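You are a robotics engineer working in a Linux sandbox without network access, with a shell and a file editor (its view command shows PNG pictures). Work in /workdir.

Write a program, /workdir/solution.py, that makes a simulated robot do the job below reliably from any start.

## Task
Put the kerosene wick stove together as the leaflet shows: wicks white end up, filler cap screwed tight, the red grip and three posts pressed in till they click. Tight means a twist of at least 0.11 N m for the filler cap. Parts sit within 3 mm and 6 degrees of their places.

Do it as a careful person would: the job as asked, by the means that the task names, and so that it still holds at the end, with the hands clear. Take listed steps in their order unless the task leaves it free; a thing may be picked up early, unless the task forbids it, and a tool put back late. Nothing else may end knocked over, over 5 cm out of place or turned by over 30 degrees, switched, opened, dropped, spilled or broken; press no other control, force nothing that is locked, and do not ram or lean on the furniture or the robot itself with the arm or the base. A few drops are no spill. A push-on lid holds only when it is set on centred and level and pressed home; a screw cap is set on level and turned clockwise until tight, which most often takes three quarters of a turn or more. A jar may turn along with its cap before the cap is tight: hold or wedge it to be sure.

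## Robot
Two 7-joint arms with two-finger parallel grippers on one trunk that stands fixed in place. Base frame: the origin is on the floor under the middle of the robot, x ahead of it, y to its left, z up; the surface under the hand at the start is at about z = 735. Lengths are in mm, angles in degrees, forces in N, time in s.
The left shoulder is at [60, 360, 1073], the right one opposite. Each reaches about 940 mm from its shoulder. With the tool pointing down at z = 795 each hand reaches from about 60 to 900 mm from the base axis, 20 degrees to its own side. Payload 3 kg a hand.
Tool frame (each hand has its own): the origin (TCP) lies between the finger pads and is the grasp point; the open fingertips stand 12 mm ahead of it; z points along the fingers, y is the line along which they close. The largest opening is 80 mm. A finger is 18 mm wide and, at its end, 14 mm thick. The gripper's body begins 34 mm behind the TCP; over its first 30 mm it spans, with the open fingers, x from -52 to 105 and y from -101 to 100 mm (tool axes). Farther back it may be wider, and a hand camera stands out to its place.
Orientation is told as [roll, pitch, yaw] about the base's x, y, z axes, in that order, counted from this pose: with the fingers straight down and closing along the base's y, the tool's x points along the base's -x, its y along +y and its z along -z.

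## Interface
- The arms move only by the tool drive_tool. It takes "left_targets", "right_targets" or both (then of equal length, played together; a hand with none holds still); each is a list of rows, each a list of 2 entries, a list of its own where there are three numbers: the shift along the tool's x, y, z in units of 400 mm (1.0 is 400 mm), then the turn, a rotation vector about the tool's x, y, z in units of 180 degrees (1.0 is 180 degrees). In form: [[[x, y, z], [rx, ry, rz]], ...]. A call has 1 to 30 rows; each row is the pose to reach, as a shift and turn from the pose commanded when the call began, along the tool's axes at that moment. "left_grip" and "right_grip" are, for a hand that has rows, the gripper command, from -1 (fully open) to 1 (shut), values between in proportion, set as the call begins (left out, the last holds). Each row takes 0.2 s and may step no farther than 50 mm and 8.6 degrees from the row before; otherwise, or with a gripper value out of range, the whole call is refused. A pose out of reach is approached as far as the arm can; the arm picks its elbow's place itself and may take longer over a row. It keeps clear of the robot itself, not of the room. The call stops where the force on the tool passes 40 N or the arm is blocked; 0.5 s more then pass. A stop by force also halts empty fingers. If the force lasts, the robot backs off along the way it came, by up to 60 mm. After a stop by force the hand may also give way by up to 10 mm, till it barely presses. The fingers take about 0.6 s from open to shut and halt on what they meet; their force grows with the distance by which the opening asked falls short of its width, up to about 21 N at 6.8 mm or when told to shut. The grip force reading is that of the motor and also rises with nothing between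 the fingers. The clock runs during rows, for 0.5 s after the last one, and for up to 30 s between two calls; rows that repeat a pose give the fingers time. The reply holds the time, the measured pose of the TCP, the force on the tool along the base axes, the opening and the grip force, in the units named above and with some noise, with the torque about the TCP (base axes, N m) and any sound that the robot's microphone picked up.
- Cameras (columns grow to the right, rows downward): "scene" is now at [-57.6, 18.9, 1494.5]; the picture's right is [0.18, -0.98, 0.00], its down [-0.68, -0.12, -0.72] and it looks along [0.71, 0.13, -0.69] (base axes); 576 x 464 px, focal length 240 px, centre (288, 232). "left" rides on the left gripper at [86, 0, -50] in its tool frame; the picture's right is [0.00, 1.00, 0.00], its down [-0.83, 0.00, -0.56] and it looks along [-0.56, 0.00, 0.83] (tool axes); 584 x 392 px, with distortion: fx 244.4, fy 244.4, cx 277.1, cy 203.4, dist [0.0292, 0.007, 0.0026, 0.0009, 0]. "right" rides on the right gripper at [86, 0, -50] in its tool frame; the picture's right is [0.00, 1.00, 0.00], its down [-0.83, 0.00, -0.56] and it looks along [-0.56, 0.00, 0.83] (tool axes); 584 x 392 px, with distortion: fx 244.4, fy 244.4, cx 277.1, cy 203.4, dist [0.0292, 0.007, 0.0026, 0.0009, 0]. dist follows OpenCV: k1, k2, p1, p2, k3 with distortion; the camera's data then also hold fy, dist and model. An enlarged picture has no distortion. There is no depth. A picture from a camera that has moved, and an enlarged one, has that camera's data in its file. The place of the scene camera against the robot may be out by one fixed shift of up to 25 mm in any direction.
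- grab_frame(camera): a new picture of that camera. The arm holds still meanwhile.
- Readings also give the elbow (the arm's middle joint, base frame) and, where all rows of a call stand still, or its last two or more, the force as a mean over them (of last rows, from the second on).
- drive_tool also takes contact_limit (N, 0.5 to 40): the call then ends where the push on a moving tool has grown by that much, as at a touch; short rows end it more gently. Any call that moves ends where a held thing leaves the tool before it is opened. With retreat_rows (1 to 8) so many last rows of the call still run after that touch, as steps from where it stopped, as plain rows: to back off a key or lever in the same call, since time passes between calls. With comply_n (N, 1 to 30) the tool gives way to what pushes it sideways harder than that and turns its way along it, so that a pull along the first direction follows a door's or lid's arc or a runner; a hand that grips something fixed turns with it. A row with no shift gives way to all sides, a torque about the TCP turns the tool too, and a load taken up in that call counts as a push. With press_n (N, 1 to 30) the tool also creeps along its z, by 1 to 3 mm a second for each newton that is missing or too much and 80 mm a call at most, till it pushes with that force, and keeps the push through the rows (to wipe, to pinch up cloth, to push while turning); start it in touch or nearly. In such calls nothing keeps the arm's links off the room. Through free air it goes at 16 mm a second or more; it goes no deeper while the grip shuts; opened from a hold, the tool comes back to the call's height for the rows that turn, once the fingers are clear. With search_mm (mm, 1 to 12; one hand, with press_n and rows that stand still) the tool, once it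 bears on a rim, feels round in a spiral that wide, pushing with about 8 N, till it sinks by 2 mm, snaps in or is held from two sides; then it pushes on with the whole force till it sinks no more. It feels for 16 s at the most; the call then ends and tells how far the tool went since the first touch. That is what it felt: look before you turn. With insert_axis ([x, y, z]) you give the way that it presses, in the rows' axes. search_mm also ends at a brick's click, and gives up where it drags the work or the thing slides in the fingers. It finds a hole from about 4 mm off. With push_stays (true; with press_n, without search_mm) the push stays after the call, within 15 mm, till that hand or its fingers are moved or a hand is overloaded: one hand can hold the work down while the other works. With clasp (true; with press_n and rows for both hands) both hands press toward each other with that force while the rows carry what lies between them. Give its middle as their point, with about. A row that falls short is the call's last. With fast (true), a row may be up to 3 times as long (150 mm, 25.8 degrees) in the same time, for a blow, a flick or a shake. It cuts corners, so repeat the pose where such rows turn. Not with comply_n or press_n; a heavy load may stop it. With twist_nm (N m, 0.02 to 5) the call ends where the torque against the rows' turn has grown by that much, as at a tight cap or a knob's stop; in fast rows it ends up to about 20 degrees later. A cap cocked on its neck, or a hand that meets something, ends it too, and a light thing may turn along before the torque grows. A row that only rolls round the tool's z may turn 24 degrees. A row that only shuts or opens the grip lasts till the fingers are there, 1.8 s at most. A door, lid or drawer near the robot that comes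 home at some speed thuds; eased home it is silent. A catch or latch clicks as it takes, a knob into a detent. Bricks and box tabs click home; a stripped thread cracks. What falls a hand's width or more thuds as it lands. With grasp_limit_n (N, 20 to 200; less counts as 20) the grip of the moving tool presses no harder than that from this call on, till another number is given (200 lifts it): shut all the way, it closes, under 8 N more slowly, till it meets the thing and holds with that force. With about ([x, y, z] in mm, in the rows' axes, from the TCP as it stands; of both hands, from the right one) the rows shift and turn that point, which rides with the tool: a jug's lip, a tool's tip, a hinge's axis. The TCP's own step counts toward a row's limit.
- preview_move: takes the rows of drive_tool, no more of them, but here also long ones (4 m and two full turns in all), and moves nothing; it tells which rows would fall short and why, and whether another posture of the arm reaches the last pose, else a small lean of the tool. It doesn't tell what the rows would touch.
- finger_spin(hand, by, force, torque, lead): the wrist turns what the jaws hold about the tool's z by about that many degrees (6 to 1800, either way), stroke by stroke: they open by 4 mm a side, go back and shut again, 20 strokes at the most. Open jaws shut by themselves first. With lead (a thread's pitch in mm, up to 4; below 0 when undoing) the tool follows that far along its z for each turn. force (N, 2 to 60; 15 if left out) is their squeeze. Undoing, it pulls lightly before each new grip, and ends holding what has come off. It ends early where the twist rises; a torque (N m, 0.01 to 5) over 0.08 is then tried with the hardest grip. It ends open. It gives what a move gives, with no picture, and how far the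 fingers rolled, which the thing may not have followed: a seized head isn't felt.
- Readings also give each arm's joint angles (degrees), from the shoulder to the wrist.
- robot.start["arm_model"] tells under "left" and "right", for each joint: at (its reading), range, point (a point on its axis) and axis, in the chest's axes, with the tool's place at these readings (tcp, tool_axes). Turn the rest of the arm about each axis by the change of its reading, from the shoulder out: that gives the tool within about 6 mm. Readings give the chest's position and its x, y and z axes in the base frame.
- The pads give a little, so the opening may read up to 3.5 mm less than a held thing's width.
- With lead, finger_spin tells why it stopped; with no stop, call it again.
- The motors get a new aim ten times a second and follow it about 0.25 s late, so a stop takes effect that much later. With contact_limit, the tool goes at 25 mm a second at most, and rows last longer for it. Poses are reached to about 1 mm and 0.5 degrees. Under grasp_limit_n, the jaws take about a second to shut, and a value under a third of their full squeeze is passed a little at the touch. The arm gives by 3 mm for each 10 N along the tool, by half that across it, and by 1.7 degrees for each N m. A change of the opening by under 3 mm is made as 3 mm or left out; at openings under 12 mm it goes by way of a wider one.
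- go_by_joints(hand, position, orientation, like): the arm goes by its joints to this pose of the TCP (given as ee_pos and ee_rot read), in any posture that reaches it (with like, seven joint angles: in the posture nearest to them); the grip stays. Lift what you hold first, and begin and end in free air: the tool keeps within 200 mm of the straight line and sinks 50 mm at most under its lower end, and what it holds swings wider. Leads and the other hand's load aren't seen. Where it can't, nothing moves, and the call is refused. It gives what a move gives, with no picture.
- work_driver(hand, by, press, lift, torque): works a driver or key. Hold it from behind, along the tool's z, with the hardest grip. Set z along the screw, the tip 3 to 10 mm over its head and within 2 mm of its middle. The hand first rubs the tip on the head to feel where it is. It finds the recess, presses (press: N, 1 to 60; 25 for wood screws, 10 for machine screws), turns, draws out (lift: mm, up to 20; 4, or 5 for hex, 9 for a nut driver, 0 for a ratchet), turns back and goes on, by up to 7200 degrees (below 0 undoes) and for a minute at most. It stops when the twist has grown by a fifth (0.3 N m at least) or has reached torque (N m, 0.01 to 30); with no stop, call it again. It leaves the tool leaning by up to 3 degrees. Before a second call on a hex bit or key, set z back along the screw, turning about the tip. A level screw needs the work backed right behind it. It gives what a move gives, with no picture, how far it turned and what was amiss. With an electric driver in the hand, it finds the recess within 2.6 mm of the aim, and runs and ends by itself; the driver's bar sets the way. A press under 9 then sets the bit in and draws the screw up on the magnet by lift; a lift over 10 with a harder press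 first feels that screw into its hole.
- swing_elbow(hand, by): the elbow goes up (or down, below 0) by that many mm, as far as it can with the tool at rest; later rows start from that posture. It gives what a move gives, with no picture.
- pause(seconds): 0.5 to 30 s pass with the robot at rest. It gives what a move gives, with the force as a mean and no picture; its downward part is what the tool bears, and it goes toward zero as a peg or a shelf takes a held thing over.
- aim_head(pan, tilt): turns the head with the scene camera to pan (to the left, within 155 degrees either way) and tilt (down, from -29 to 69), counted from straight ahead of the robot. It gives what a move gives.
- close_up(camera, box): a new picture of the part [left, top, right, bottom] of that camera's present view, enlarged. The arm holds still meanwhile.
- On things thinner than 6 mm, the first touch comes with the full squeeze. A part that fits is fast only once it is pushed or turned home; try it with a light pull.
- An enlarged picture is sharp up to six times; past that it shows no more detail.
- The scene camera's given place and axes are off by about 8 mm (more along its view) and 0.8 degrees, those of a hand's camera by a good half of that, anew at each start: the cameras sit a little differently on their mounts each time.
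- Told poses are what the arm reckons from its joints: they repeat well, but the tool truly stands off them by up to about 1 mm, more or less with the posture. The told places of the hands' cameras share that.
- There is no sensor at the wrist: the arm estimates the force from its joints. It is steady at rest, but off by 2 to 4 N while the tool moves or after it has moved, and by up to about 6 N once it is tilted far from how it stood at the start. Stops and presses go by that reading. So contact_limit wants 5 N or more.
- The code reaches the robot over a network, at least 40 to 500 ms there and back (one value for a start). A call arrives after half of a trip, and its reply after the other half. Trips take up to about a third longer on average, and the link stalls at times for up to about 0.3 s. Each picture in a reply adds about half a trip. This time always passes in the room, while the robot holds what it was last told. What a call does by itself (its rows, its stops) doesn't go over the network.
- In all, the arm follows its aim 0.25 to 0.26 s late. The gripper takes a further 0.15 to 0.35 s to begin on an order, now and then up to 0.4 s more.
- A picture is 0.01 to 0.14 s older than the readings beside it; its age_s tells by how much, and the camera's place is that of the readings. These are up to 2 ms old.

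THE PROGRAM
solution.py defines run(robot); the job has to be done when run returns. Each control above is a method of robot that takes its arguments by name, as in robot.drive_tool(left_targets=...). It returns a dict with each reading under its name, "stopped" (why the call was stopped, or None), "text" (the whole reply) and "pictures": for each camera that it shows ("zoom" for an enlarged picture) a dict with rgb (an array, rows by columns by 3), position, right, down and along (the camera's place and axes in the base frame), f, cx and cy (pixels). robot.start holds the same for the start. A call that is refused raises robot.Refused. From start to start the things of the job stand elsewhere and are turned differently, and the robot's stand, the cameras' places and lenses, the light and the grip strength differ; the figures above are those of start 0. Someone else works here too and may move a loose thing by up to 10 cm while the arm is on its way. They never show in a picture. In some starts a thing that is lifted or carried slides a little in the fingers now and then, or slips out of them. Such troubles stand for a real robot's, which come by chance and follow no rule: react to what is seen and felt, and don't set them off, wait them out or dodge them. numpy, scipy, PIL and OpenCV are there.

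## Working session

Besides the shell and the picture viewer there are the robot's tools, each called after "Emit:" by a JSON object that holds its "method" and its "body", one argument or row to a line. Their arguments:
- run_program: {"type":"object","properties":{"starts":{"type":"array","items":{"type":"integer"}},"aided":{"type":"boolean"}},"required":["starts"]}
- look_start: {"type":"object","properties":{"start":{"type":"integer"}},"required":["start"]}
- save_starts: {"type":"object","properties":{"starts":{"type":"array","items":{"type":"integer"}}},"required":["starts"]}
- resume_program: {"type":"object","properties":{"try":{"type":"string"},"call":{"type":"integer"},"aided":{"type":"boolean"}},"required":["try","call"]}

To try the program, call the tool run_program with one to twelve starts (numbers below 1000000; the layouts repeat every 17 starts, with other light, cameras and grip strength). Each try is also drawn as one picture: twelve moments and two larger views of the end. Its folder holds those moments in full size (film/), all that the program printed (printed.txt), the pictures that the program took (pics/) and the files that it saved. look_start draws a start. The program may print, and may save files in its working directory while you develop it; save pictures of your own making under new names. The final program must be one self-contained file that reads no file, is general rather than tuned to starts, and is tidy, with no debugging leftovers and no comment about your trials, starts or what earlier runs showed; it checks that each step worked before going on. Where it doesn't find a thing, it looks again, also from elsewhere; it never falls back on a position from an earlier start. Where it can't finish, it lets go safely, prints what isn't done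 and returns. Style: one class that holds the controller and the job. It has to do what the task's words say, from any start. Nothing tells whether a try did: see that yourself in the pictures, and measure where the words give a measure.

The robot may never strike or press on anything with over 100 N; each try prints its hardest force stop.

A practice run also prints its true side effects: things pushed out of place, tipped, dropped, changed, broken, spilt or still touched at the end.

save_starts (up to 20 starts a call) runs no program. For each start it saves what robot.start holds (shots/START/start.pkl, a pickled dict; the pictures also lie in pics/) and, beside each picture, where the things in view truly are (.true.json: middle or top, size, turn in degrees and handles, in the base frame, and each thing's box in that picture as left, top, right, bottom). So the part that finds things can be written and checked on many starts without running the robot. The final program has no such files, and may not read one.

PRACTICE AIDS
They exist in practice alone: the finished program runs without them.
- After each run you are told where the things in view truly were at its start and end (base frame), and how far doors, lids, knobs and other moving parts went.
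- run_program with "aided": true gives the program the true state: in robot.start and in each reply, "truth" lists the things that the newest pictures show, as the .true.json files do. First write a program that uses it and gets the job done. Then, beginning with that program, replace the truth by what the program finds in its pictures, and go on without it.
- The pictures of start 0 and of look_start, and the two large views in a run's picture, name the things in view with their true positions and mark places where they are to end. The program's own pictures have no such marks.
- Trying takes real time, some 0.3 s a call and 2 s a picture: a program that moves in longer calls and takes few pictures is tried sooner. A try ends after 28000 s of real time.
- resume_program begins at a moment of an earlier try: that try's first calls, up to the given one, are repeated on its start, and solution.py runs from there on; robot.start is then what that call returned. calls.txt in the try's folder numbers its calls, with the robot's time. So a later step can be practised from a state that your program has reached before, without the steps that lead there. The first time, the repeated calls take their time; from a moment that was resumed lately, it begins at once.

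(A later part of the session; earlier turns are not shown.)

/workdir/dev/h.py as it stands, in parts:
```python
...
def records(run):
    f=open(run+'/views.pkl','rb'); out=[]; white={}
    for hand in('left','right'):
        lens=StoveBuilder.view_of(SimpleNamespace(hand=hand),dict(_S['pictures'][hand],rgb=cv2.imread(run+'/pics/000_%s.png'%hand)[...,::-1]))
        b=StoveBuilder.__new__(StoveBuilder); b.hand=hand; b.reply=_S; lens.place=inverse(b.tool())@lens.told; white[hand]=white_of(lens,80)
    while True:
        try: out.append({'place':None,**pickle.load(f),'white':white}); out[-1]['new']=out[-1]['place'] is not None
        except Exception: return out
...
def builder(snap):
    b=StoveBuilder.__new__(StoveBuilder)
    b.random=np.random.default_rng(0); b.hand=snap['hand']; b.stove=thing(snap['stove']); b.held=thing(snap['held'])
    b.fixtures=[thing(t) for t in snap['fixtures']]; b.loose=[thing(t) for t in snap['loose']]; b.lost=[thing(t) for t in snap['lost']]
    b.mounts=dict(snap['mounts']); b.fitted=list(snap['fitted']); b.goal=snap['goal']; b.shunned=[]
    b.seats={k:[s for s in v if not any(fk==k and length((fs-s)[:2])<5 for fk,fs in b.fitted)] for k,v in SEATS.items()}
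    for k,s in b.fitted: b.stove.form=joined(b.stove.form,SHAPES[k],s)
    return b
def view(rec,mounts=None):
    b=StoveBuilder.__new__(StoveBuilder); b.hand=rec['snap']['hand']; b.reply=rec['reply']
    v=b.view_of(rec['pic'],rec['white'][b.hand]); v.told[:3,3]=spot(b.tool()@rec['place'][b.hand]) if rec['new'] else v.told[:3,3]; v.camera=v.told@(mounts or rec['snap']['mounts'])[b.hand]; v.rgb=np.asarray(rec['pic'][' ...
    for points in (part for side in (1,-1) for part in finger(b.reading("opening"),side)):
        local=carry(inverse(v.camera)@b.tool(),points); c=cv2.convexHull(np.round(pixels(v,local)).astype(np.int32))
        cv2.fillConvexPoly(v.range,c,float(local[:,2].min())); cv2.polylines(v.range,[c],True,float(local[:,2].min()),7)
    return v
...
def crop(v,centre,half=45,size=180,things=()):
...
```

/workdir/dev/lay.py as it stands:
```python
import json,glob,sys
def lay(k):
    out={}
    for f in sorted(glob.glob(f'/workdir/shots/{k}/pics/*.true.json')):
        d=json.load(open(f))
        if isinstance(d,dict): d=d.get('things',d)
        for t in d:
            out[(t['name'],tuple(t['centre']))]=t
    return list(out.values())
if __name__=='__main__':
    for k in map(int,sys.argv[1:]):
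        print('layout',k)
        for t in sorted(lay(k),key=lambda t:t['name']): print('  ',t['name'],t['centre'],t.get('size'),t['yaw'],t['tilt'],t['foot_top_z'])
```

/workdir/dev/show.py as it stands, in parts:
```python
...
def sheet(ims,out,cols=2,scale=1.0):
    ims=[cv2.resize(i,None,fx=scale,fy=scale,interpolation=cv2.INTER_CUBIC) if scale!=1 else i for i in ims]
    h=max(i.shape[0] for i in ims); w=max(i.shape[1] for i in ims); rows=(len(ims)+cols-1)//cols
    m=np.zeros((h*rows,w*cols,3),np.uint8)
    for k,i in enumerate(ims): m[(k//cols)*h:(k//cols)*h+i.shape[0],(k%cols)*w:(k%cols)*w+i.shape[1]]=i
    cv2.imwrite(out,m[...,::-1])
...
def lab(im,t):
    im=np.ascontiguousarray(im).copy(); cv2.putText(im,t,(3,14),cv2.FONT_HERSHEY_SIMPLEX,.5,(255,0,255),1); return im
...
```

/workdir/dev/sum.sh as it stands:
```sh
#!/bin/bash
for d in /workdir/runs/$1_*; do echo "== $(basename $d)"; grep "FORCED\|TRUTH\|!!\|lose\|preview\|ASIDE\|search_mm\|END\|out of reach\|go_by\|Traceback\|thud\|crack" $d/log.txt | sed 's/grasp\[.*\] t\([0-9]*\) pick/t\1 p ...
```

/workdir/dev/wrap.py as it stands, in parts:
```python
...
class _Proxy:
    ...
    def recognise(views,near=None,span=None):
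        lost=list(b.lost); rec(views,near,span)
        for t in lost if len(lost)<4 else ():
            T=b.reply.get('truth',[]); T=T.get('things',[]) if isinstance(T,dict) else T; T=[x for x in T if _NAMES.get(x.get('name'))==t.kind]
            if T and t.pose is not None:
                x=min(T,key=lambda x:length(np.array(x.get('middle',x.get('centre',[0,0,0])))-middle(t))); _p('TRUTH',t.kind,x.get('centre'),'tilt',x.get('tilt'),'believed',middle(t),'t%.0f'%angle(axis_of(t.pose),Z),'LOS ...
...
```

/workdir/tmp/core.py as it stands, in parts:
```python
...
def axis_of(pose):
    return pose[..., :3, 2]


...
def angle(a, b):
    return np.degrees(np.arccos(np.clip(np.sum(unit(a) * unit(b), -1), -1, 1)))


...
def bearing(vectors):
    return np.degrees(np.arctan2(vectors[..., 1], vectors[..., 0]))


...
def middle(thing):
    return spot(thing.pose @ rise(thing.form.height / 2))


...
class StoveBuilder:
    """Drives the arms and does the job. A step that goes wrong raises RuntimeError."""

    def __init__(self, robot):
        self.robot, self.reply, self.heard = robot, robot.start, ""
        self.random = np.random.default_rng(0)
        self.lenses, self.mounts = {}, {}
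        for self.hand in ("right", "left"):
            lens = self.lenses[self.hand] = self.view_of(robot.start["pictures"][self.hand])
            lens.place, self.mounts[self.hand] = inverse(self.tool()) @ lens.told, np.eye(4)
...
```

Emit:
{"method": "run_program", "body": {
  "starts": [0,1,8,13,15,4],
  "aided": true
}}

```text
start 0: the program ran to its end; ended at 1492 s after 613 calls; force stops 0; side effects: none; picture: runs/026_start0/film.png
truly, at the start (base frame, mm): wick tube middle [691.0, -17.0, 770.0], turned -178.0 degrees; wick tube middle [615.0, -67.0, 758.0], turned 42.0 degrees; wick tube middle [726.0, -90.0, 770.0], turned 87.0 degrees; wick tube middle [718.0, -133.0, 770.0], turned 162.0 degrees; wick tube middle [667.0, -326.0, 770.0], turned 119.0 degrees; wick tube middle [754.0, -241.0, 770.0], turned -4.0 degrees; narrow pierced sleeve middle [807.0, 280.0, 789.0], turned -90.0 degrees; wide pierced sleeve middle [899.0, -297.0, 792.0], turned -115.0 degrees; burner drum middle [842.0, -125.0, 801.0], turned -90.0 degrees; flame spreader middle [677.0, 240.0, 760.0], turned -90.0 degrees; pan support middle [692.0, 456.0, 757.0], turned -80.0 degrees; filler cap middle [667.0, 175.0, 756.0], turned 166.0 degrees; wick raiser grip middle [662.0, 28.0, 757.0], turned -114.0 degrees; stove post middle [727.0, -175.0, 814.0], turned -90.0 degrees; stove post middle [727.0, -220.0, 814.0], turned -90.0 degrees; stove post middle [727.0, -265.0, 814.0], turned -90.0 degrees
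truly, at the end (base frame, mm): wick tube middle [741.0, 304.0, 753.0], turned 163.0 degrees; wick tube middle [704.0, 58.0, 820.0], turned 56.0 degrees; wick tube middle [721.0, 89.0, 820.0], turned 141.0 degrees; wick tube middle [758.0, 27.0, 820.0], turned -160.0 degrees; wick tube middle [721.0, 27.0, 820.0], turned 128.0 degrees; wick tube middle [754.0, -241.0, 770.0], turned -4.0 degrees; narrow pierced sleeve middle [807.0, 280.0, 789.0], turned -90.0 degrees; wide pierced sleeve middle [899.0, -297.0, 792.0], turned -115.0 degrees; burner drum middle [842.0, -125.0, 801.0], turned -90.0 degrees; flame spreader middle [677.0, 240.0, 760.0], turned -90.0 degrees; pan support middle [756.0, 423.0, 757.0], turned -80.0 degrees; filler cap middle [653.0, 58.0, 807.0], turned 113.0 degrees; wick raiser grip middle [783.0, -17.0, 811.0], turned -68.0 degrees; stove post middle [727.0, -175.0, 814.0], turned -90.0 degrees; stove post middle [763.0, -152.0, 754.0], turned -144.0 degrees; stove post middle [727.0, -265.0, 814.0], turned -90.0 degrees
Stopped: the post can't be found. Not fitted: 2 x wick, 1 x narrow sleeve, 1 x wide sleeve, 1 x drum, 1 x spreader, 3 x post, 1 x pan support

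start 1: the program ran to its end; ended at 1630 s after 687 calls; force stops 0; side effects: none; picture: runs/026_start1/film.png
truly, at the start (base frame, mm): wick tube middle [711.0, -22.0, 770.0], turned 138.0 degrees; wick tube middle [614.0, -98.0, 758.0], turned -117.0 degrees; wick tube middle [689.0, -125.0, 770.0], turned -132.0 degrees; wick tube middle [632.0, 30.0, 770.0], turned -165.0 degrees; wick tube middle [765.0, -187.0, 770.0], turned -59.0 degrees; wick tube middle [699.0, -202.0, 770.0], turned 98.0 degrees; narrow pierced sleeve middle [807.0, 330.0, 789.0], turned -90.0 degrees; wide pierced sleeve middle [862.0, -253.0, 792.0], turned 151.0 degrees; burner drum middle [842.0, -75.0, 801.0], turned -90.0 degrees; flame spreader middle [677.0, 290.0, 760.0], turned -90.0 degrees; pan support middle [812.0, 513.0, 757.0], turned 94.0 degrees; filler cap middle [677.0, 180.0, 756.0], turned -90.0 degrees; wick raiser grip middle [688.0, 67.0, 757.0], turned -117.0 degrees; stove post middle [727.0, -125.0, 814.0], turned -90.0 degrees; stove post middle [727.0, -170.0, 814.0], turned -90.0 degrees; stove post middle [727.0, -215.0, 814.0], turned -90.0 degrees
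truly, at the end (base frame, mm): wick tube middle [761.0, 89.0, 820.0], turned 143.0 degrees; wick tube middle [725.0, 90.0, 820.0], turned -89.0 degrees; wick tube middle [762.0, 151.0, 820.0], turned 174.0 degrees; wick tube middle [707.0, 121.0, 820.0], turned 5.0 degrees; wick tube middle [779.0, 120.0, 820.0], turned -13.0 degrees; wick tube middle [725.0, 151.0, 820.0], turned 160.0 degrees; narrow pierced sleeve middle [743.0, 121.0, 839.0], turned -107.0 degrees; wide pierced sleeve middle [745.0, 120.0, 842.0], turned 162.0 degrees; burner drum middle [744.0, 120.0, 851.0], turned -78.0 degrees; flame spreader middle [744.0, 121.0, 886.0], turned -98.0 degrees; pan support middle [743.0, 121.0, 929.0], turned 29.0 degrees; filler cap middle [656.0, 121.0, 807.0], turned -82.0 degrees; wick raiser grip middle [786.0, 44.0, 811.0], turned -46.0 degrees; stove post middle [701.0, 48.0, 864.0], turned -59.0 degrees; stove post middle [702.0, 193.0, 864.0], turned -115.0 degrees; stove post middle [827.0, 120.0, 864.0], turned 85.0 degrees
The stove is put together.

start 8: the program ran to its end; ended at 1269 s after 570 calls; force stops 0; side effects: none; picture: runs/026_start8/film.png
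truly, at the start (base frame, mm): wick tube middle [730.0, -133.0, 770.0], turned -177.0 degrees; wick tube middle [735.0, -88.0, 770.0], turned -114.0 degrees; wick tube middle [742.0, -29.0, 770.0], turned 166.0 degrees; wick tube middle [665.0, -39.0, 758.0], turned -51.0 degrees; wick tube middle [678.0, -150.0, 770.0], turned -163.0 degrees; wick tube middle [729.0, -274.0, 770.0], turned 176.0 degrees; narrow pierced sleeve middle [857.0, 330.0, 789.0], turned -90.0 degrees; wide pierced sleeve middle [918.0, -286.0, 792.0], turned 156.0 degrees; burner drum middle [929.0, -131.0, 801.0], turned 0.0 degrees; flame spreader middle [718.0, 285.0, 760.0], turned -76.0 degrees; pan support middle [854.0, 480.0, 757.0], turned -96.0 degrees; filler cap middle [727.0, 180.0, 756.0], turned -90.0 degrees; wick raiser grip middle [699.0, 130.0, 757.0], turned -163.0 degrees; stove post middle [777.0, -125.0, 814.0], turned -90.0 degrees; stove post middle [777.0, -170.0, 814.0], turned -90.0 degrees; stove post middle [777.0, -215.0, 814.0], turned -90.0 degrees
truly, at the end (base frame, mm): wick tube middle [805.0, 82.0, 820.0], turned -158.0 degrees; wick tube middle [769.0, 83.0, 820.0], turned -103.0 degrees; wick tube middle [772.0, 145.0, 820.0], turned -180.0 degrees; wick tube middle [752.0, 115.0, 820.0], turned -43.0 degrees; wick tube middle [808.0, 145.0, 820.0], turned -142.0 degrees; wick tube middle [824.0, 113.0, 820.0], turned 124.0 degrees; narrow pierced sleeve middle [789.0, 114.0, 839.0], turned -106.0 degrees; wide pierced sleeve middle [789.0, 113.0, 842.0], turned 173.0 degrees; burner drum middle [789.0, 113.0, 851.0], turned 3.0 degrees; flame spreader middle [788.0, 113.0, 886.0], turned -90.0 degrees; pan support middle [790.0, 113.0,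 929.0], turned -92.0 degrees; filler cap middle [701.0, 116.0, 807.0], turned -100.0 degrees; wick raiser grip middle [830.0, 37.0, 811.0], turned -106.0 degrees; stove post middle [749.0, 187.0, 864.0], turned -119.0 degrees; stove post middle [872.0, 111.0, 864.0], turned -58.0 degrees; stove post middle [744.0, 42.0, 864.0], turned -76.0 degrees
The stove is put together.

start 13: the program ran to its end; ended at 1263 s after 598 calls; force stops 0; side effects: none; picture: runs/026_start13/film.png
truly, at the start (base frame, mm): wick tube middle [688.0, -39.0, 770.0], turned 155.0 degrees; wick tube middle [568.0, -79.0, 758.0], turned -71.0 degrees; wick tube middle [570.0, -118.0, 758.0], turned 162.0 degrees; wick tube middle [641.0, -65.0, 770.0], turned 23.0 degrees; wick tube middle [720.0, -270.0, 770.0], turned 166.0 degrees; wick tube middle [628.0, -184.0, 770.0], turned -30.0 degrees; narrow pierced sleeve middle [757.0, 330.0, 789.0], turned -90.0 degrees; wide pierced sleeve middle [864.0, -250.0, 792.0], turned 166.0 degrees; burner drum middle [792.0, -75.0, 801.0], turned -90.0 degrees; flame spreader middle [627.0, 290.0, 760.0], turned -90.0 degrees; pan support middle [683.0, 475.0, 757.0], turned -75.0 degrees; filler cap middle [695.0, 328.0, 756.0], turned -95.0 degrees; wick raiser grip middle [605.0, 72.0, 757.0], turned 158.0 degrees; stove post middle [677.0, -125.0, 814.0], turned -90.0 degrees; stove post middle [677.0, -170.0, 814.0], turned -90.0 degrees; stove post middle [677.0, -215.0, 814.0], turned -90.0 degrees
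truly, at the end (base frame, mm): wick tube middle [652.0, 103.0, 820.0], turned 161.0 degrees; wick tube middle [707.0, 72.0, 820.0], turned -54.0 degrees; wick tube middle [671.0, 134.0, 820.0], turned -179.0 degrees; wick tube middle [706.0, 133.0, 820.0], turned 41.0 degrees; narrow pierced sleeve middle [689.0, 103.0, 839.0], turned -110.0 degrees; wide pierced sleeve middle [688.0, 103.0, 842.0], turned -164.0 degrees; burner drum middle [688.0, 103.0, 851.0], turned -71.0 degrees; flame spreader middle [689.0, 104.0, 886.0], turned -100.0 degrees; pan support middle [690.0, 103.0, 929.0], turned -90.0 degrees; filler cap middle [601.0, 102.0, 807.0], turned -106.0 degrees; wick raiser grip middle [732.0, 28.0, 811.0], turned 160.0 degrees; stove post middle [647.0, 30.0, 864.0], turned -81.0 degrees; stove post middle [772.0, 103.0, 864.0], turned -61.0 degrees; stove post middle [646.0, 175.0, 864.0], turned -63.0 degrees
The stove is put together.

start 15: the program ran to its end; ended at 1023 s after 350 calls; force stops 0; side effects: none; picture: runs/026_start15/film.png
truly, at the start (base frame, mm): wick tube middle [640.0, -81.0, 770.0], turned -58.0 degrees; wick tube middle [694.0, -13.0, 770.0], turned 66.0 degrees; wick tube middle [694.0, 16.0, 770.0], turned -122.0 degrees; wick tube middle [567.0, 25.0, 758.0], turned 105.0 degrees; wick tube middle [718.0, -135.0, 770.0], turned -21.0 degrees; wick tube middle [714.0, -205.0, 770.0], turned -83.0 degrees; narrow pierced sleeve middle [757.0, 380.0, 789.0], turned -90.0 degrees; wide pierced sleeve middle [798.0, -216.0, 792.0], turned 83.0 degrees; burner drum middle [792.0, -25.0, 801.0], turned -90.0 degrees; flame spreader middle [627.0, 340.0, 760.0], turned -90.0 degrees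; pan support middle [654.0, 551.0, 757.0], turned 77.0 degrees; filler cap middle [702.0, 366.0, 756.0], turned -85.0 degrees; wick raiser grip middle [582.0, 179.0, 757.0], turned 162.0 degrees; stove post middle [677.0, -75.0, 814.0], turned -90.0 degrees; stove post middle [677.0, -120.0, 814.0], turned -90.0 degrees; stove post middle [677.0, -165.0, 814.0], turned -90.0 degrees
truly, at the end (base frame, mm): wick tube middle [744.0, 153.0, 820.0], turned -42.0 degrees; wick tube middle [725.0, 183.0, 820.0], turned 84.0 degrees; wick tube middle [673.0, 151.0, 820.0], turned -108.0 degrees; wick tube middle [563.0, -4.0, 741.0], turned 174.0 degrees; wick tube middle [727.0, 121.0, 820.0], turned -160.0 degrees; wick tube middle [691.0, 120.0, 820.0], turned -45.0 degrees; narrow pierced sleeve middle [757.0, 380.0, 789.0], turned -90.0 degrees; wide pierced sleeve middle [798.0, -216.0, 792.0], turned 83.0 degrees; burner drum middle [835.0, 480.0, 801.0], turned -52.0 degrees; flame spreader middle [627.0, 340.0, 760.0], turned -90.0 degrees; pan support middle [654.0, 551.0, 757.0], turned 77.0 degrees; filler cap middle [621.0, 150.0, 807.0], turned -104.0 degrees; wick raiser grip middle [753.0, 77.0, 811.0], turned 158.0 degrees; stove post middle [677.0, -75.0, 814.0], turned -90.0 degrees; stove post middle [779.0, 300.0, 814.0], turned -54.0 degrees; stove post middle [677.0, -165.0, 814.0], turned -90.0 degrees
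Stopped: there is no way to get the wick to its place. Not fitted: 1 x wick, 1 x narrow sleeve, 1 x wide sleeve, 1 x drum, 1 x spreader, 3 x post, 1 x pan support

start 4: the program ran to its end; ended at 1204 s after 577 calls; force stops 0; side effects: none; picture: runs/026_start4/film.png
truly, at the start (base frame, mm): wick tube middle [631.0, -40.0, 770.0], turned -17.0 degrees; wick tube middle [695.0, -25.0, 770.0], turned -159.0 degrees; wick tube middle [660.0, -129.0, 770.0], turned -16.0 degrees; wick tube middle [621.0, -128.0, 758.0], turned 118.0 degrees; wick tube middle [691.0, 54.0, 770.0], turned 167.0 degrees; wick tube middle [620.0, -299.0, 758.0], turned 28.0 degrees; narrow pierced sleeve middle [799.0, 319.0, 789.0], turned 16.0 degrees; wide pierced sleeve middle [909.0, -252.0, 792.0], turned 32.0 degrees; burner drum middle [842.0, -75.0, 801.0], turned -90.0 degrees; flame spreader middle [677.0, 290.0, 760.0], turned -90.0 degrees; pan support middle [786.0, 519.0, 757.0], turned -92.0 degrees; filler cap middle [672.0, 154.0, 756.0], turned -123.0 degrees; wick raiser grip middle [657.0, 39.0, 757.0], turned 11.0 degrees; stove post middle [727.0, -125.0, 814.0], turned -90.0 degrees; stove post middle [727.0, -170.0, 814.0], turned -90.0 degrees; stove post middle [727.0, -215.0, 814.0], turned -90.0 degrees
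truly, at the end (base frame, mm): wick tube middle [722.0, 170.0, 820.0], turned 4.0 degrees; wick tube middle [758.0, 169.0, 820.0], turned -147.0 degrees; wick tube middle [704.0, 139.0, 820.0], turned -36.0 degrees; wick tube middle [721.0, 108.0, 820.0], turned 167.0 degrees; narrow pierced sleeve middle [740.0, 139.0, 839.0], turned -2.0 degrees; wide pierced sleeve middle [739.0, 139.0, 842.0], turned 59.0 degrees; burner drum middle [740.0, 139.0, 851.0], turned -75.0 degrees; flame spreader middle [740.0, 140.0, 886.0], turned -97.0 degrees; pan support middle [741.0, 138.0, 929.0], turned -92.0 degrees; filler cap middle [653.0, 141.0, 807.0], turned -125.0 degrees; wick raiser grip middle [781.0, 62.0, 811.0], turned -84.0 degrees; stove post middle [824.0, 136.0, 864.0], turned -52.0 degrees; stove post middle [700.0, 212.0, 864.0], turned -118.0 degrees; stove post middle [695.0, 67.0, 864.0], turned -82.0 degrees
The stove is put together.
```

```bash
cd /workdir && for s in 0 15; do echo == $s; grep "FORCED\|TRUTH\|!!\|lose\|restore\|ASIDE\|search_mm\|thud\|END" runs/026_start$s/log.txt | grep -v "slipped out" | awk '$1>140' | sed 's/grasp\[.*\] t\([0-9]*\) pick/t\1 pick/; s/call #[0-9]* drive_tool//; s/RuntimeError//; s/  */ /g' | cut -c1-150 | uniq | head -75; done
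```

```text
== 0
 154 47 restore wick [690.0 -18.8 747.0|t0@-37] mid[690. -18.8 769.8] b0.55 
 154 47 TRUTH wick [690.0, -18.0, 770.0] tilt 0 believed [690. -18.8 769.8] t0 
 154 53 checked #83 left red grip cost6.0 t0 pick[662 28 765|t0@81 r-25 s608] put[670 315 765|t0@-70 r-21 s533] ASIDE
 176 54 FORCED DROP red grip 37
 179 54 lose red grip [660.0 27.9 813.9|t0@81]
 191 55 restore red grip [660.4 27.6 747.0|t0@-154] mid[660.4 27.6 756.4] b0.50 
 191 55 TRUTH red grip [661.0, 28.0, 757.0] tilt 0 believed [660.4 27.6 756.4] t0 
 191 59 checked #100 left wick cost2.0 t5 pick[690 -19 775|t5@4 r80 s640] put[670 315 775|t5@30 r80 s518] ASIDE
 205 59 FORCED DROP wick 27
 208 59 lose wick [690.4 -19.6 804.2|t0@-105]
 223 61 restore wick [690.6 -19.7 747.0|t0@-51] mid[690.6 -19.7 769.8] b0.56 
 223 61 TRUTH wick [691.0, -19.0, 770.0] tilt 0 believed [690.6 -19.7 769.8] t0 
 223 66 checked #116 left red grip cost5.9 t0 pick[660 28 765|t0@26 r30 s607] put[670 315 765|t0@-20 r29 s533] ASIDE
 250 72 checked #128 left wick cost3.0 t5 pick[691 -20 775|t5@-11 r66 s639] put[750 335 775|t5@0 r47 s593] ASIDE
 277 72 lose wick [750.0 335.0 747.0|t0@0]
 277 72 !! refit ("the wick isn't where it was expected")
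 293 73 lose pan support [691.1 455.3 747.0|t0@-29]
 293 75 restore pan support [754.7 421.4 747.0|t0@29] mid[754.7 421.4 758.2] b0.50 
 293 77 restore wick [748.2 324.9 752.8|t90@-107] mid[741.4 303.1 752.8] b0.41 
 293 77 TRUTH wick [741.0, 304.0, 753.0] tilt 90 believed [741.4 303.1 752.8] t90 
 293 77 TRUTH pan support [756.0, 423.0, 757.0] tilt 0 believed [754.7 421.4 758.2] t0 
 386 81 FORCED DROP filler cap 26
 389 81 lose filler cap [666.8 174.0 802.8|t1@134]
 401 84 restore filler cap [666.6 174.0 747.0|t0@115] mid[666.6 174. 755.4] b0.43 
 401 84 TRUTH filler cap [667.0, 175.0, 756.0] tilt 0 believed [666.6 174. 755.4] t0 
 654 138 checked #281 right post cost0.3 t0 pick[727 -220 856|t0@110 r-27 s594] put[725 -100 856|t0@40 r-26 s626] ASIDE
 689 138 FORCED DROP post 62
 692 138 lose post [726.8 -220.0 838.7|t0@30]
 708 139 TRUTH post [727.0, -220.0, 814.0] tilt 0 believed [ 726.9 -219.9 905.7] t0 LOST
 728 140 restore post [727.1 -219.7 747.0|t0@-108] mid[ 727.1 -219.7 814. ] b0.40 
 728 140 TRUTH post [727.0, -220.0, 814.0] tilt 0 believed [ 727.1 -219.7 814. ] t0 
 728 156 checked #308 right post cost0.3 t0 pick[727 -220 856|t0@72 r-15 s594] put[725 -100 856|t0@50 r-16 s626] ASIDE
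 759 157 FORCED DROP post 66
 762 157 lose post [725.8 -220.9 843.6|t1@64]
 778 157 TRUTH post [727.0, -220.0, 814.0] tilt 0 believed [ 726.1 -220.3 910.6] t1 LOST
 799 159 restore post [727.1 -219.9 747.0|t0@175] mid[ 727.1 -219.9 814. ] b0.40 
 799 159 TRUTH post [727.0, -220.0, 814.0] tilt 0 believed [ 727.1 -219.9 814. ] t0 
 799 180 checked #335 right post cost0.3 t0 pick[727 -220 856|t0@-5 r-12 s594] put[725 -100 856|t0@50 r-16 s626] ASIDE
 837 180 lose post [726.9 -221.3 840.9|t0@63]
 853 181 TRUTH post [731.0, -226.0, 814.0] tilt 7 believed [ 727.1 -220.9 907.9] t0 LOST
 874 184 restore post [735.2 -231.3 747.0|t0@126] mid[ 735.2 -231.3 814. ] b0.33 
 874 184 TRUTH post [731.0, -226.0, 814.0] tilt 7 believed [ 735.2 -231.3 814. ] t0 
 874 204 checked #361 right post cost0.3 t0 pick[735 -231 856|t0@-54 r-30 s599] put[725 -100 856|t0@40 r-26 s626] ASIDE
 912 204 lose post [734.6 -228.9 815.7|t1@-72]
 928 206 restore post [734.9 -232.7 747.0|t0@-22] mid[ 734.9 -232.7 814. ] b0.42 
 928 206 TRUTH post [731.0, -226.0, 814.0] tilt 8 believed [ 734.9 -232.7 814. ] t0 
 928 224 checked #377 right post cost0.3 t0 pick[735 -233 856|t0@158 r52 s599] put[725 -100 856|t0@120 r54 s626] ASIDE
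 967 224 lose post [725.0 -100.0 747.0|t0@0]
 987 229 TRUTH post [727.0, -175.0, 814.0] tilt 0 believed [ 725. -100. 814.] t0 LOST
 1015 236 TRUTH post [727.0, -175.0, 814.0] tilt 0 believed [ 725. -100. 814.] t0 LOST
 1049 245 TRUTH post [727.0, -175.0, 814.0] tilt 0 believed [ 725. -100. 814.] t0 LOST
 1080 252 TRUTH post [727.0, -175.0, 814.0] tilt 0 believed [ 725. -100. 814.] t0 LOST
 1097 255 restore post [714.9 30.3 747.0|t0@44] mid[714.9 30.3 814. ] b0.29 
 1097 255 TRUTH post [763.0, -152.0, 754.0] tilt 90 believed [714.9 30.3 814. ] t0 
 1097 281 checked #452 left post cost0.4 t0 pick[715 30 856|t0@-136 r26 s645] put[760 215 856|t0@-30 r27 s627] ASIDE
 1129 281 lose post [714.9 30.3 747.0|t0@44]
 1129 281 !! refit ("the post isn't where it was expected")
 1142 289 TRUTH post [763.0, -152.0, 754.0] tilt 90 believed [714.9 30.3 814. ] t0 LOST
 1169 297 TRUTH post [763.0, -152.0, 754.0] tilt 90 believed [714.9 30.3 814. ] t0 LOST
 1208 308 TRUTH post [763.0, -152.0, 754.0] tilt 90 believed [714.9 30.3 814. ] t0 LOST
 1235 315 TRUTH post [763.0, -152.0, 754.0] tilt 90 believed [714.9 30.3 814. ] t0 LOST
 1261 322 TRUTH post [763.0, -152.0, 754.0] tilt 90 believed [714.9 30.3 814. ] t0 LOST
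 1289 334 TRUTH post [763.0, -152.0, 754.0] tilt 90 believed [714.9 30.3 814. ] t0 LOST
 1321 340 TRUTH post [763.0, -152.0, 754.0] tilt 90 believed [714.9 30.3 814. ] t0 LOST
 1348 346 TRUTH post [763.0, -152.0, 754.0] tilt 90 believed [714.9 30.3 814. ] t0 LOST
 1402 355 TRUTH post [763.0, -152.0, 754.0] tilt 90 believed [714.9 30.3 814. ] t0 LOST
 1424 362 TRUTH post [763.0, -152.0, 754.0] tilt 90 believed [714.9 30.3 814. ] t0 LOST
 1450 368 TRUTH post [763.0, -152.0, 754.0] tilt 90 believed [714.9 30.3 814. ] t0 LOST
 1478 379 restore post [566.9 74.6 756.3|t81@-1] mid[633.1 73.9 766.4] b0.43 HINT
 1478 379 TRUTH post [763.0, -152.0, 754.0] tilt 90 believed [633.1 73.9 766.4] t81 LOST
 1478 379 !! step LookupError("the post can't be found")
 1492 379 END [('wick', 2), ('narrow sleeve', 1), ('wide sleeve', 1), ('drum', 1), ('spreader', 1), ('post', 3), ('pan support', 1)] real 1980 mem 347
== 15
 193 44 FORCED DROP red grip 56
 196 44 lose red grip [582.5 179.0 832.9|t0@178]
 214 46 restore red grip [582.9 178.4 747.0|t0@102] mid[582.9 178.4 756.4] b0.44 
 214 46 TRUTH red grip [582.0, 179.0, 757.0] tilt 0 believed [582.9 178.4 756.4] t0 
 288 50 FORCED DROP filler cap 62
 291 50 lose filler cap [703.2 365.9 838.4|t1@-88]
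 309 52 restore filler cap [703.1 365.8 747.0|t0@-157] mid[703.1 365.8 755.4] b0.42 
 309 52 TRUTH filler cap [703.0, 366.0, 756.0] tilt 0 believed [703.1 365.8 755.4] t0 
 464 56 FORCED DROP wick 40
 467 56 lose wick [567.4 25.2 804.8|t1@-93]
 483 59 restore wick [565.8 18.6 740.8|t90@-96] mid[563.4 -4. 740.8] b0.41 
 483 59 TRUTH wick [563.0, -4.0, 741.0] tilt 90 believed [563.4 -4. 740.8] t90 
 505 66 FORCED DROP wick 27
 508 66 lose wick [642.5 -81.1 804.3|t1@4]
 529 68 restore wick [640.4 -81.3 747.0|t0@-45] mid[640.4 -81.3 769.8] b0.49 
 529 68 TRUTH wick [640.0, -81.0, 770.0] tilt 0 believed [640.4 -81.3 769.8] t0 
 647 107 checked #230 left drum cost1.7 t15 pick[728 -31 838|t15@-83 r-13 s658] put[786 439 838|t15@-50 r-15 s617] ASIDE
 660 107 FORCED DROP drum 51
 664 107 lose drum [791.4 -25.4 828.0|t0@-156]
 682 110 restore drum [791.6 -27.6 747.0|t0@-129] mid[791.6 -27.6 801. ] b0.61 
 682 110 TRUTH drum [791.0, -28.0, 801.0] tilt 0 believed [791.6 -27.6 801. ] t0 
 682 125 checked #248 left drum cost1.8 t15 pick[729 -39 838|t15@-79 r-7 s660] put[794 431 838|t15@-40 r-4 s616] ASIDE
 788 156 checked #287 left post cost1.8 t10 pick[677 -121 860|t10@-35 r49 s660] put[780 300 860|t10@0 r50 s601] ASIDE
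 818 157 FORCED DROP post 32
 821 157 lose post [676.6 -119.5 808.5|t1@-39]
 836 159 restore post [677.5 -120.0 747.0|t0@71] mid[ 677.5 -120. 814. ] b0.48 
 836 159 TRUTH post [677.0, -120.0, 814.0] tilt 0 believed [ 677.5 -120. 814. ] t0 
 836 180 checked #305 left post cost1.8 t10 pick[677 -120 856|t10@-59 r22 s663] put[780 300 856|t10@-30 r18 s604] ASIDE
 872 180 FORCED DROP post 57
 875 180 lose post [677.0 -119.0 834.1|t1@-55]
 889 182 restore post [677.7 -120.1 747.0|t0@34] mid[ 677.7 -120.1 814. ] b0.49 
 889 182 TRUTH post [677.0, -120.0, 814.0] tilt 0 believed [ 677.7 -120.1 814. ] t0 
 889 204 checked #322 left post cost1.8 t10 pick[678 -120 860|t10@-36 r47 s660] put[780 300 860|t10@0 r50 s601] ASIDE
 982 239 !! checked ('there is no way to get the wick to its place')
 982 266 !! checked ('there is no way to get the wick to its place')
 982 294 !! checked ('there is no way to get the wick to its place')
 982 322 !! checked ('there is no way to get the wick to its place')
 982 352 !! checked ('there is no way to get the wick to its place')
 982 386 !! checked ('there is no way to get the wick to its place')
 982 423 !! checked ('there is no way to get the wick to its place')
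 982 463 !! checked ('there is no way to get the wick to its place')
 982 502 !! checked ('there is no way to get the wick to its place')
 982 533 !! checked ('there is no way to get the wick to its place')
 982 561 !! checked ('there is no way to get the wick to its place')
 982 593 !! checked ('there is no way to get the wick to its place')
 982 628 !! checked ('there is no way to get the wick to its place')
 982 663 !! checked ('there is no way to get the wick to its place')
 982 689 !! checked ('there is no way to get the wick to its place')
 982 719 !! checked ('there is no way to get the wick to its place')
 982 750 !! checked ('there is no way to get the wick to its place')
 982 785 !! checked ('there is no way to get the wick to its place')
 982 819 !! checked ('there is no way to get the wick to its place')
 982 846 !! checked ('there is no way to get the wick to its place')
 982 877 !! checked ('there is no way to get the wick to its place')
 982 909 !! checked ('there is no way to get the wick to its place')
 982 941 !! checked ('there is no way to get the wick to its place')
 982 973 !! checked ('there is no way to get the wick to its place')
 982 1008 !! checked ('there is no way to get the wick to its place')
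 982 1042 !! checked ('there is no way to get the wick to its place')
 982 1078 !! checked ('there is no way to get the wick to its place')
 982 1112 !! checked ('there is no way to get the wick to its place')
 1023 1112 END [('wick', 1), ('narrow sleeve', 1), ('wide sleeve', 1), ('drum', 1), ('spreader', 1), ('post', 3), ('pan support', 1)] real 2291 mem 33
```

```bash
cd /workdir && (awk '$1>=250 && $1<=278' runs/026_start0/log.txt; echo; awk '$1>=799 && $1<=838' runs/026_start0/log.txt; echo; awk '$1>=874 && $1<=988' runs/026_start0/log.txt) | cut -c1-190; for s in 1 8 13 4; do echo == $s; grep "TRUTH\|!!\|thud\|search_mm" runs/026_start$s/log.txt | grep -v "slipped out\|tilt 0 believed.*t0 $" | awk '$1>140' | sed 's/call #[0-9]* drive_tool//; s/RuntimeError//; s/  */ /g' | cut -c1-130 | uniq | head -20; done
```

```text
  250   67     refit #127 red grip [670.1 315.9 746.9|t0@-20] d[ 0.1  0.9 -0.1] a0.1 ev0.62/0.78
  250   72    checked #128 left wick cost3.0 grasp[ 0.  0. 28.] t5 pick[691 -20 775|t5@-11 r66 s639] put[750 335 775|t5@0 r47 s593] ASIDE
  260   72      refit #131 wick [691.2 -20.6 747.0|t0@13] d[ 0.7 -0.8  0. ] a0.1 ev0.65/0.76
  264   72      lower gap 0.3 err[-0.1  0.4] F[1.4 2.  1. ]
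  270   72     refit_held #136 wick d[ 0.3 -0.1 -0.1] a0.7 rot[ 0.   0.7 -0. ] ev0.50/0.47 op11.2
  272   72      call #137 drive_tool  [749.4 334.7 782.4] F[1.3 0.7 2.1] op11.2 stopped in row 6 (left hand): touch
  274   72      call #138 drive_tool  [750.9 335.2 782.3] F[ 0.8 -0.7 -1. ] op11.2 stopped in row 3 (left hand): touch
  274   72     lower gap 8.5 err[1.1 0.1] F[ 0.8 -0.7 -1. ]
  277   72      lose wick [750.0 335.0 747.0|t0@0]
  277   72      !! refit RuntimeError("the wick isn't where it was expected")

  799  158   recognise #334 views3 near[ 726.1 -220.3  762. ] lost['post']
  799  159    restore post [727.1 -219.9 747.0|t0@175] mid[ 727.1 -219.9  814. ] b0.40 
  799  159   TRUTH post [727.0, -220.0, 814.0] tilt 0 believed [ 727.1 -219.9  814. ] t0 
  799  180   checked #335 right post cost0.3 grasp[  0.    0.  108.8] t0 pick[727 -220 856|t0@-5 r-12 s594] put[725 -100 856|t0@50 r-16 s626] ASIDE
  830  180     refit #338 post [726.9 -220.4 747.0|t0@62] d[-0.1 -0.2  0. ] a0.3 ev0.63/0.55
  833  180     lower gap 0.5 err[-0.3  0.6] F[-0.9  0.1  1.6]
  837  180     call #341 drive_tool  [ 727.3 -220.6  950.2] F[0.4 0.5 0.5] op0.0 stopped in row 6 (right hand): the held thing left the tool; the commanded pose is now the measured one
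  837  180     lose post [726.9 -221.3 840.9|t0@63]
  837  180     !! travel RuntimeError('the post slipped out of the fingers')

  874  182   recognise #360 views3 near[ 727.1 -220.9  762. ] lost['post']
  874  184    restore post [735.2 -231.3 747.0|t0@126] mid[ 735.2 -231.3  814. ] b0.33 
  874  184   TRUTH post [731.0, -226.0, 814.0] tilt 7 believed [ 735.2 -231.3  814. ] t0 
  874  204   checked #361 right post cost0.3 grasp[  0.    0.  108.8] t0 pick[735 -231 856|t0@-54 r-30 s599] put[725 -100 856|t0@40 r-26 s626] ASIDE
  906  204     refit #364 post [734.9 -229.9 747.0|t1@-61] d[ 0.1  0.7 -0. ] a0.6 ev0.32/0.64
  909  204     lower gap -0.7 err[-0.4  0.2] F[0.4 1.2 1.2]
  912  204     call #367 drive_tool  [ 734.8 -230.3  923.8] F[0.2 0.3 1.1] op0.0 stopped in row 5 (right hand): the held thing left the tool; the commanded pose is now the measured one
  912  204     lose post [734.6 -228.9 815.7|t1@-72]
  912  204     !! travel RuntimeError('the post slipped out of the fingers')
  928  205   recognise #376 views3 near[ 734.9 -229.7  762. ] lost['post']
  928  206    restore post [734.9 -232.7 747.0|t0@-22] mid[ 734.9 -232.7  814. ] b0.42 
  928  206   TRUTH post [731.0, -226.0, 814.0] tilt 8 believed [ 734.9 -232.7  814. ] t0 
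  928  224   checked #377 right post cost0.3 grasp[  0.    0.  108.8] t0 pick[735 -233 856|t0@158 r52 s599] put[725 -100 856|t0@120 r54 s626] ASIDE
  949  224     refit #379 post [734.1 -230.7 747.0|t1@-77] d[-0.5  0.8  0. ] a1.1 ev0.40/0.67
  953  224     lower gap -0.3 err[0.  0.2] F[ 1.  -0.6 -0.1]
  960  224    refit_held #385 post d[-2.1 -0.1 -0. ] a1.1 rot[ 0.  -1.1  0. ] ev0.26/0.47 op13.4
  964  224    lower gap 2.1 err[0.  0.7] F[-0.3 -0.5  3.7]
  967  224    lose post [725.0 -100.0 747.0|t0@0]
  987  225   recognise #401 views3 near[ 725. -100.  762.] lost['post']
  987  229   TRUTH post [727.0, -175.0, 814.0] tilt 0 believed [ 725. -100.  814.] t0 LOST
== 1
 296 63 {'press_n': 8, 'search_mm': 4} [781.9 49.2 820.2] F[ 1.1 -5.6 9.5] op22.6 the left tool went since the first touch: [-0.6,
 499 74 TRUTH wick [604.0, 31.0, 741.0] tilt 90 believed [604.4 30.8 740.8] t90 
 614 82 {'press_n': 8, 'search_mm': 4} [730. 154.9 849.3] F[ 0.9 -0.4 -0.3] op10.7 the left tool went since the first touch: [5.2,
 614 82 !! put ("the wick doesn't go down")
 648 90 TRUTH wick [654.0, 370.0, 753.0] tilt 90 believed [655. 369.7 752.8] t90 
 809 107 {'press_n': 8, 'search_mm': 4} [719.2 144.6 829.9] F[-0.2 -4.8 9.8] op10.7 the right tool went since the first touch: [0.
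 1492 309 {'press_n': 8, 'search_mm': 4} [826.9 120.4 925.3] F[ 1.8 -1.2 9.4] op13.3 the left tool went since the first touch: [0.
 1492 309 !! put ("the post doesn't go down")
 1543 316 {'press_n': 8, 'search_mm': 4} [827.5 115.3 906.2] F[-0.1 -0.4 3.1] op13.3 the left tool went since the first touch: [0.
== 8
== 13
 144 50 [605.2 71.4 858.6] F[-0.9 0.8 -3. ] op36.1 heard: thud
 212 57 !! approach ('the spreader has moved')
 986 136 TRUTH post [677.0, -215.0, 814.0] tilt 0 believed [ 676.2 -215.7 909.6] t0 LOST
 1038 138 TRUTH post [678.0, -215.0, 814.0] tilt 0 believed [ 676.7 -214.2 913.5] t0 LOST
== 4
 920 123 TRUTH post [727.0, -214.0, 814.0] tilt 0 believed [ 726.4 -213.5 908.3] t0 LOST
```

```bash
cd /workdir && python - <<'EOF'
import sys; sys.path.insert(0,'dev')
from h import *
R=records('runs/026_start0')
ims=[]
for r in R:
    if r['n']>0 and (343<r['n']<361 or 388<r['n']<415):
        v=view(r); c=crop(v,(731,-226,814) if r['n']<361 else (763,-152,754),100,290)
        if c is not None: ims.append(lab(c,'#%d'%r['n']))
sheet(ims,'tmp/a.png',4)
EOF
```

```text
(no output)
```

View /workdir/tmp/a.png

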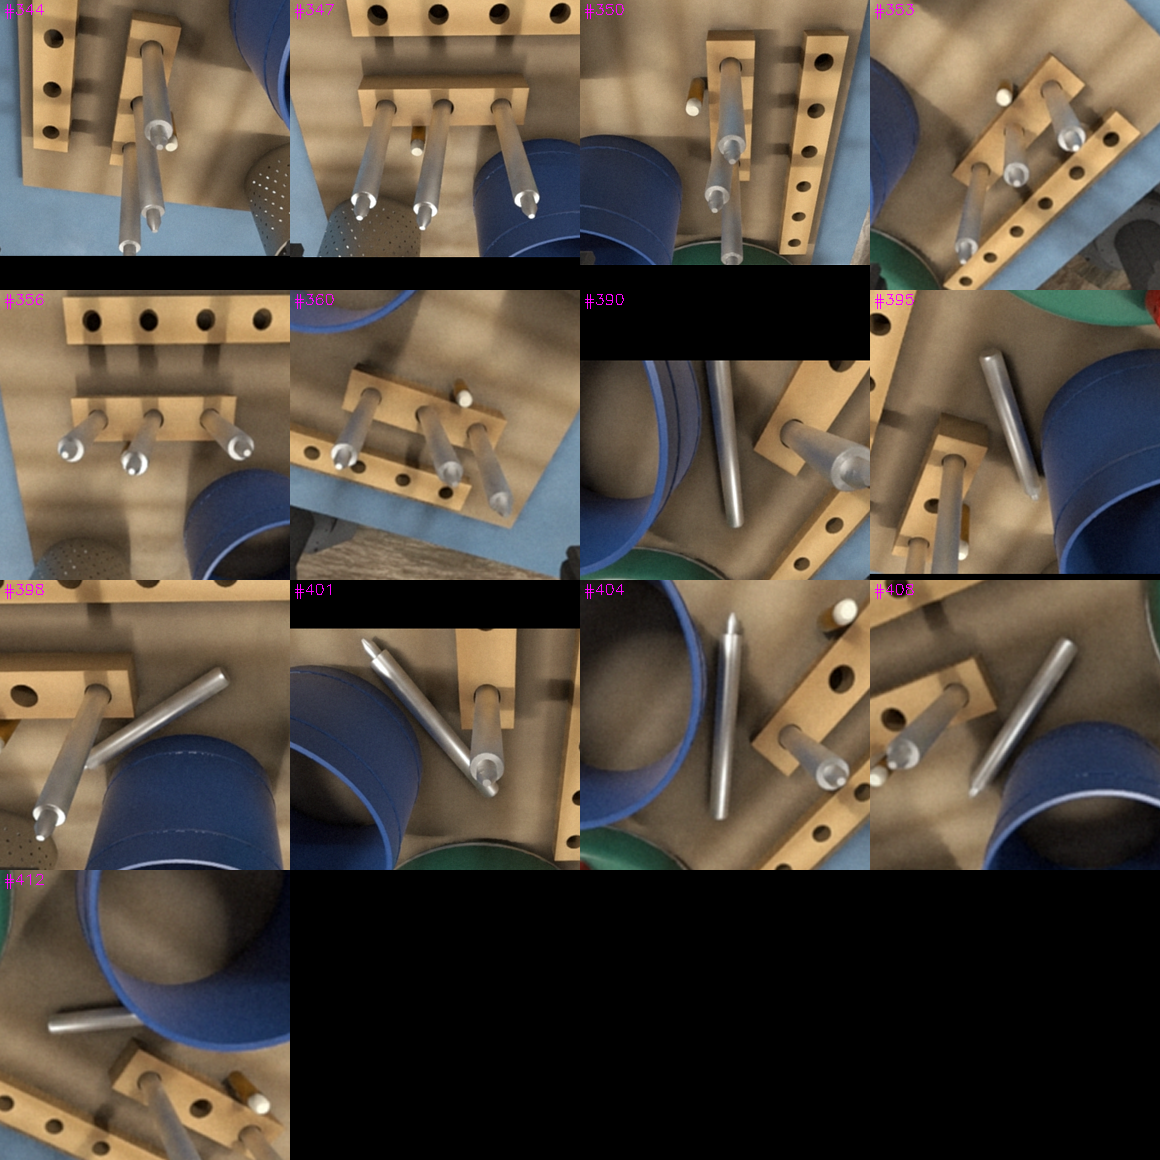

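```bash
cd /workdir && cat > dev/r1.py <<'EOF'
# replays local searches for lost things: r1.py kind run...
from h import *
import re
kind=sys.argv[1]
for run in [r for a in sys.argv[2:] for r in sorted(glob.glob('runs/'+a))]:
    L=open(run+'/log.txt').read().split('\n'); R=None
    for i,l in enumerate(L):
        m=re.search(r'recognise #(\d+) views(\d+) near\[(.*?)\] lost(.*)',l)
        if not m or kind not in m[4]: continue
        R=R or records(run); n,c=int(m[1]),int(m[2]); near=np.array(m[3].split(),float)
        rs=[r for r in R if 0<r['n']<=n][-c:]; b=builder(rs[-1]['snap']); b.lost=[t for t in b.lost if t.kind==kind]
        if not b.lost: continue
        tr=next((x for x in L[i:i+5] if 'TRUTH '+kind in x),'')
        views=[view(r) for r in rs]; out=[]; old=b.restore
        def restore(t,f,c): out.append('%s t%.0f@%.0f b%.2f'%(middle(f).round(0),angle(axis_of(f.pose),Z),bearing(axis_of(f.pose)),f.belief)); old(t,f,c)
        b.restore=restore; t0=time.time(); span=140 if views[0].focal>0 and (b.lost[0].pose is not None) and angle(axis_of(views[1].camera),-Z)>16 else 240
        b.recognise(views,near,span)
        print(run[5:],n,span,'%.0fs'%(time.time()-t0),out,re.sub(r'.*TRUTH (.*) believed.*',r'\1',tr),flush=True)
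EOF
python dev/r1.py post '026_*' '021_start25'
```

```text
026_start0 297 140 0s [] post [727.0, -220.0, 814.0] tilt 0
026_start0 307 140 0s [] post [727.0, -220.0, 814.0] tilt 0
026_start0 324 140 0s [] post [727.0, -220.0, 814.0] tilt 0
026_start0 334 140 0s [] post [727.0, -220.0, 814.0] tilt 0
026_start0 350 140 0s [] post [731.0, -226.0, 814.0] tilt 7
026_start0 360 140 0s [] post [731.0, -226.0, 814.0] tilt 7
026_start0 376 140 1s ['[ 731. -226.  814.] t8@-59 b0.48'] post [731.0, -226.0, 814.0] tilt 8
026_start0 401 140 6s [] post [727.0, -175.0, 814.0] tilt 0
026_start0 412 140 7s [] post [727.0, -175.0, 814.0] tilt 0
026_start0 442 140 6s [] post [727.0, -175.0, 814.0] tilt 0
026_start0 451 240 3s ['[715.  30. 814.] t0@46 b0.30'] post [763.0, -152.0, 754.0] tilt 90
026_start0 463 140 7s [] post [763.0, -152.0, 754.0] tilt 90
026_start0 473 240 8s [] post [763.0, -152.0, 754.0] tilt 90
026_start0 502 140 6s [] post [763.0, -152.0, 754.0] tilt 90
026_start0 512 240 7s [] post [763.0, -152.0, 754.0] tilt 90
026_start0 541 140 6s [] post [763.0, -152.0, 754.0] tilt 90
026_start0 551 140 7s [] post [763.0, -152.0, 754.0] tilt 90
026_start0 583 140 5s [] post [763.0, -152.0, 754.0] tilt 90
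026_start0 593 240 6s [] post [763.0, -152.0, 754.0] tilt 90
026_start1 354 140 1s ['[ 727. -170.  814.] t0@-1 b0.52'] post [726.0, -170.0, 814.0] tilt 0
026_start1 371 140 2s ['[ 727. -170.  814.] t0@111 b0.52'] post [727.0, -170.0, 814.0] tilt 0
026_start13 452 140 0s [] post [677.0, -215.0, 814.0] tilt 0
026_start13 462 140 0s [] post [677.0, -215.0, 814.0] tilt 0
026_start13 479 140 0s [] post [678.0, -215.0, 814.0] tilt 0
026_start13 489 140 0s [] post [678.0, -215.0, 814.0] tilt 0
026_start15 304 140 2s ['[ 678. -120.  814.] t0@66 b0.48'] post [677.0, -120.0, 814.0] tilt 0
026_start15 321 140 2s ['[ 678. -120.  815.] t0@-46 b0.48'] post [677.0, -120.0, 814.0] tilt 0
026_start4 429 140 0s [] post [727.0, -214.0, 814.0] tilt 0
026_start4 439 140 0s [] post [727.0, -214.0, 814.0] tilt 0
026_start4 456 140 2s ['[ 726. -213.  814.] t0@-7 b0.55'] post [726.0, -214.0, 814.0] tilt 0
026_start4 471 140 2s ['[ 726. -213.  814.] t0@39 b0.55'] post [726.0, -214.0, 814.0] tilt 0
026_start8 445 140 1s ['[ 778. -215.  814.] t0@101 b0.56'] post [777.0, -215.0, 814.0] tilt 0
026_start8 461 140 1s ['[ 777. -215.  814.] t0@26 b0.51'] post [777.0, -215.0, 814.0] tilt 0
021_start25 385 140 2s ['[ 778. -171.  814.] t0@-77 b0.51'] 
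021_start25 437 140 2s ['[872. 115. 863.] t0@-11 b0.44'] 
021_start25 464 140 2s ['[873. 116. 865.] t2@-149 b0.45'] 
```

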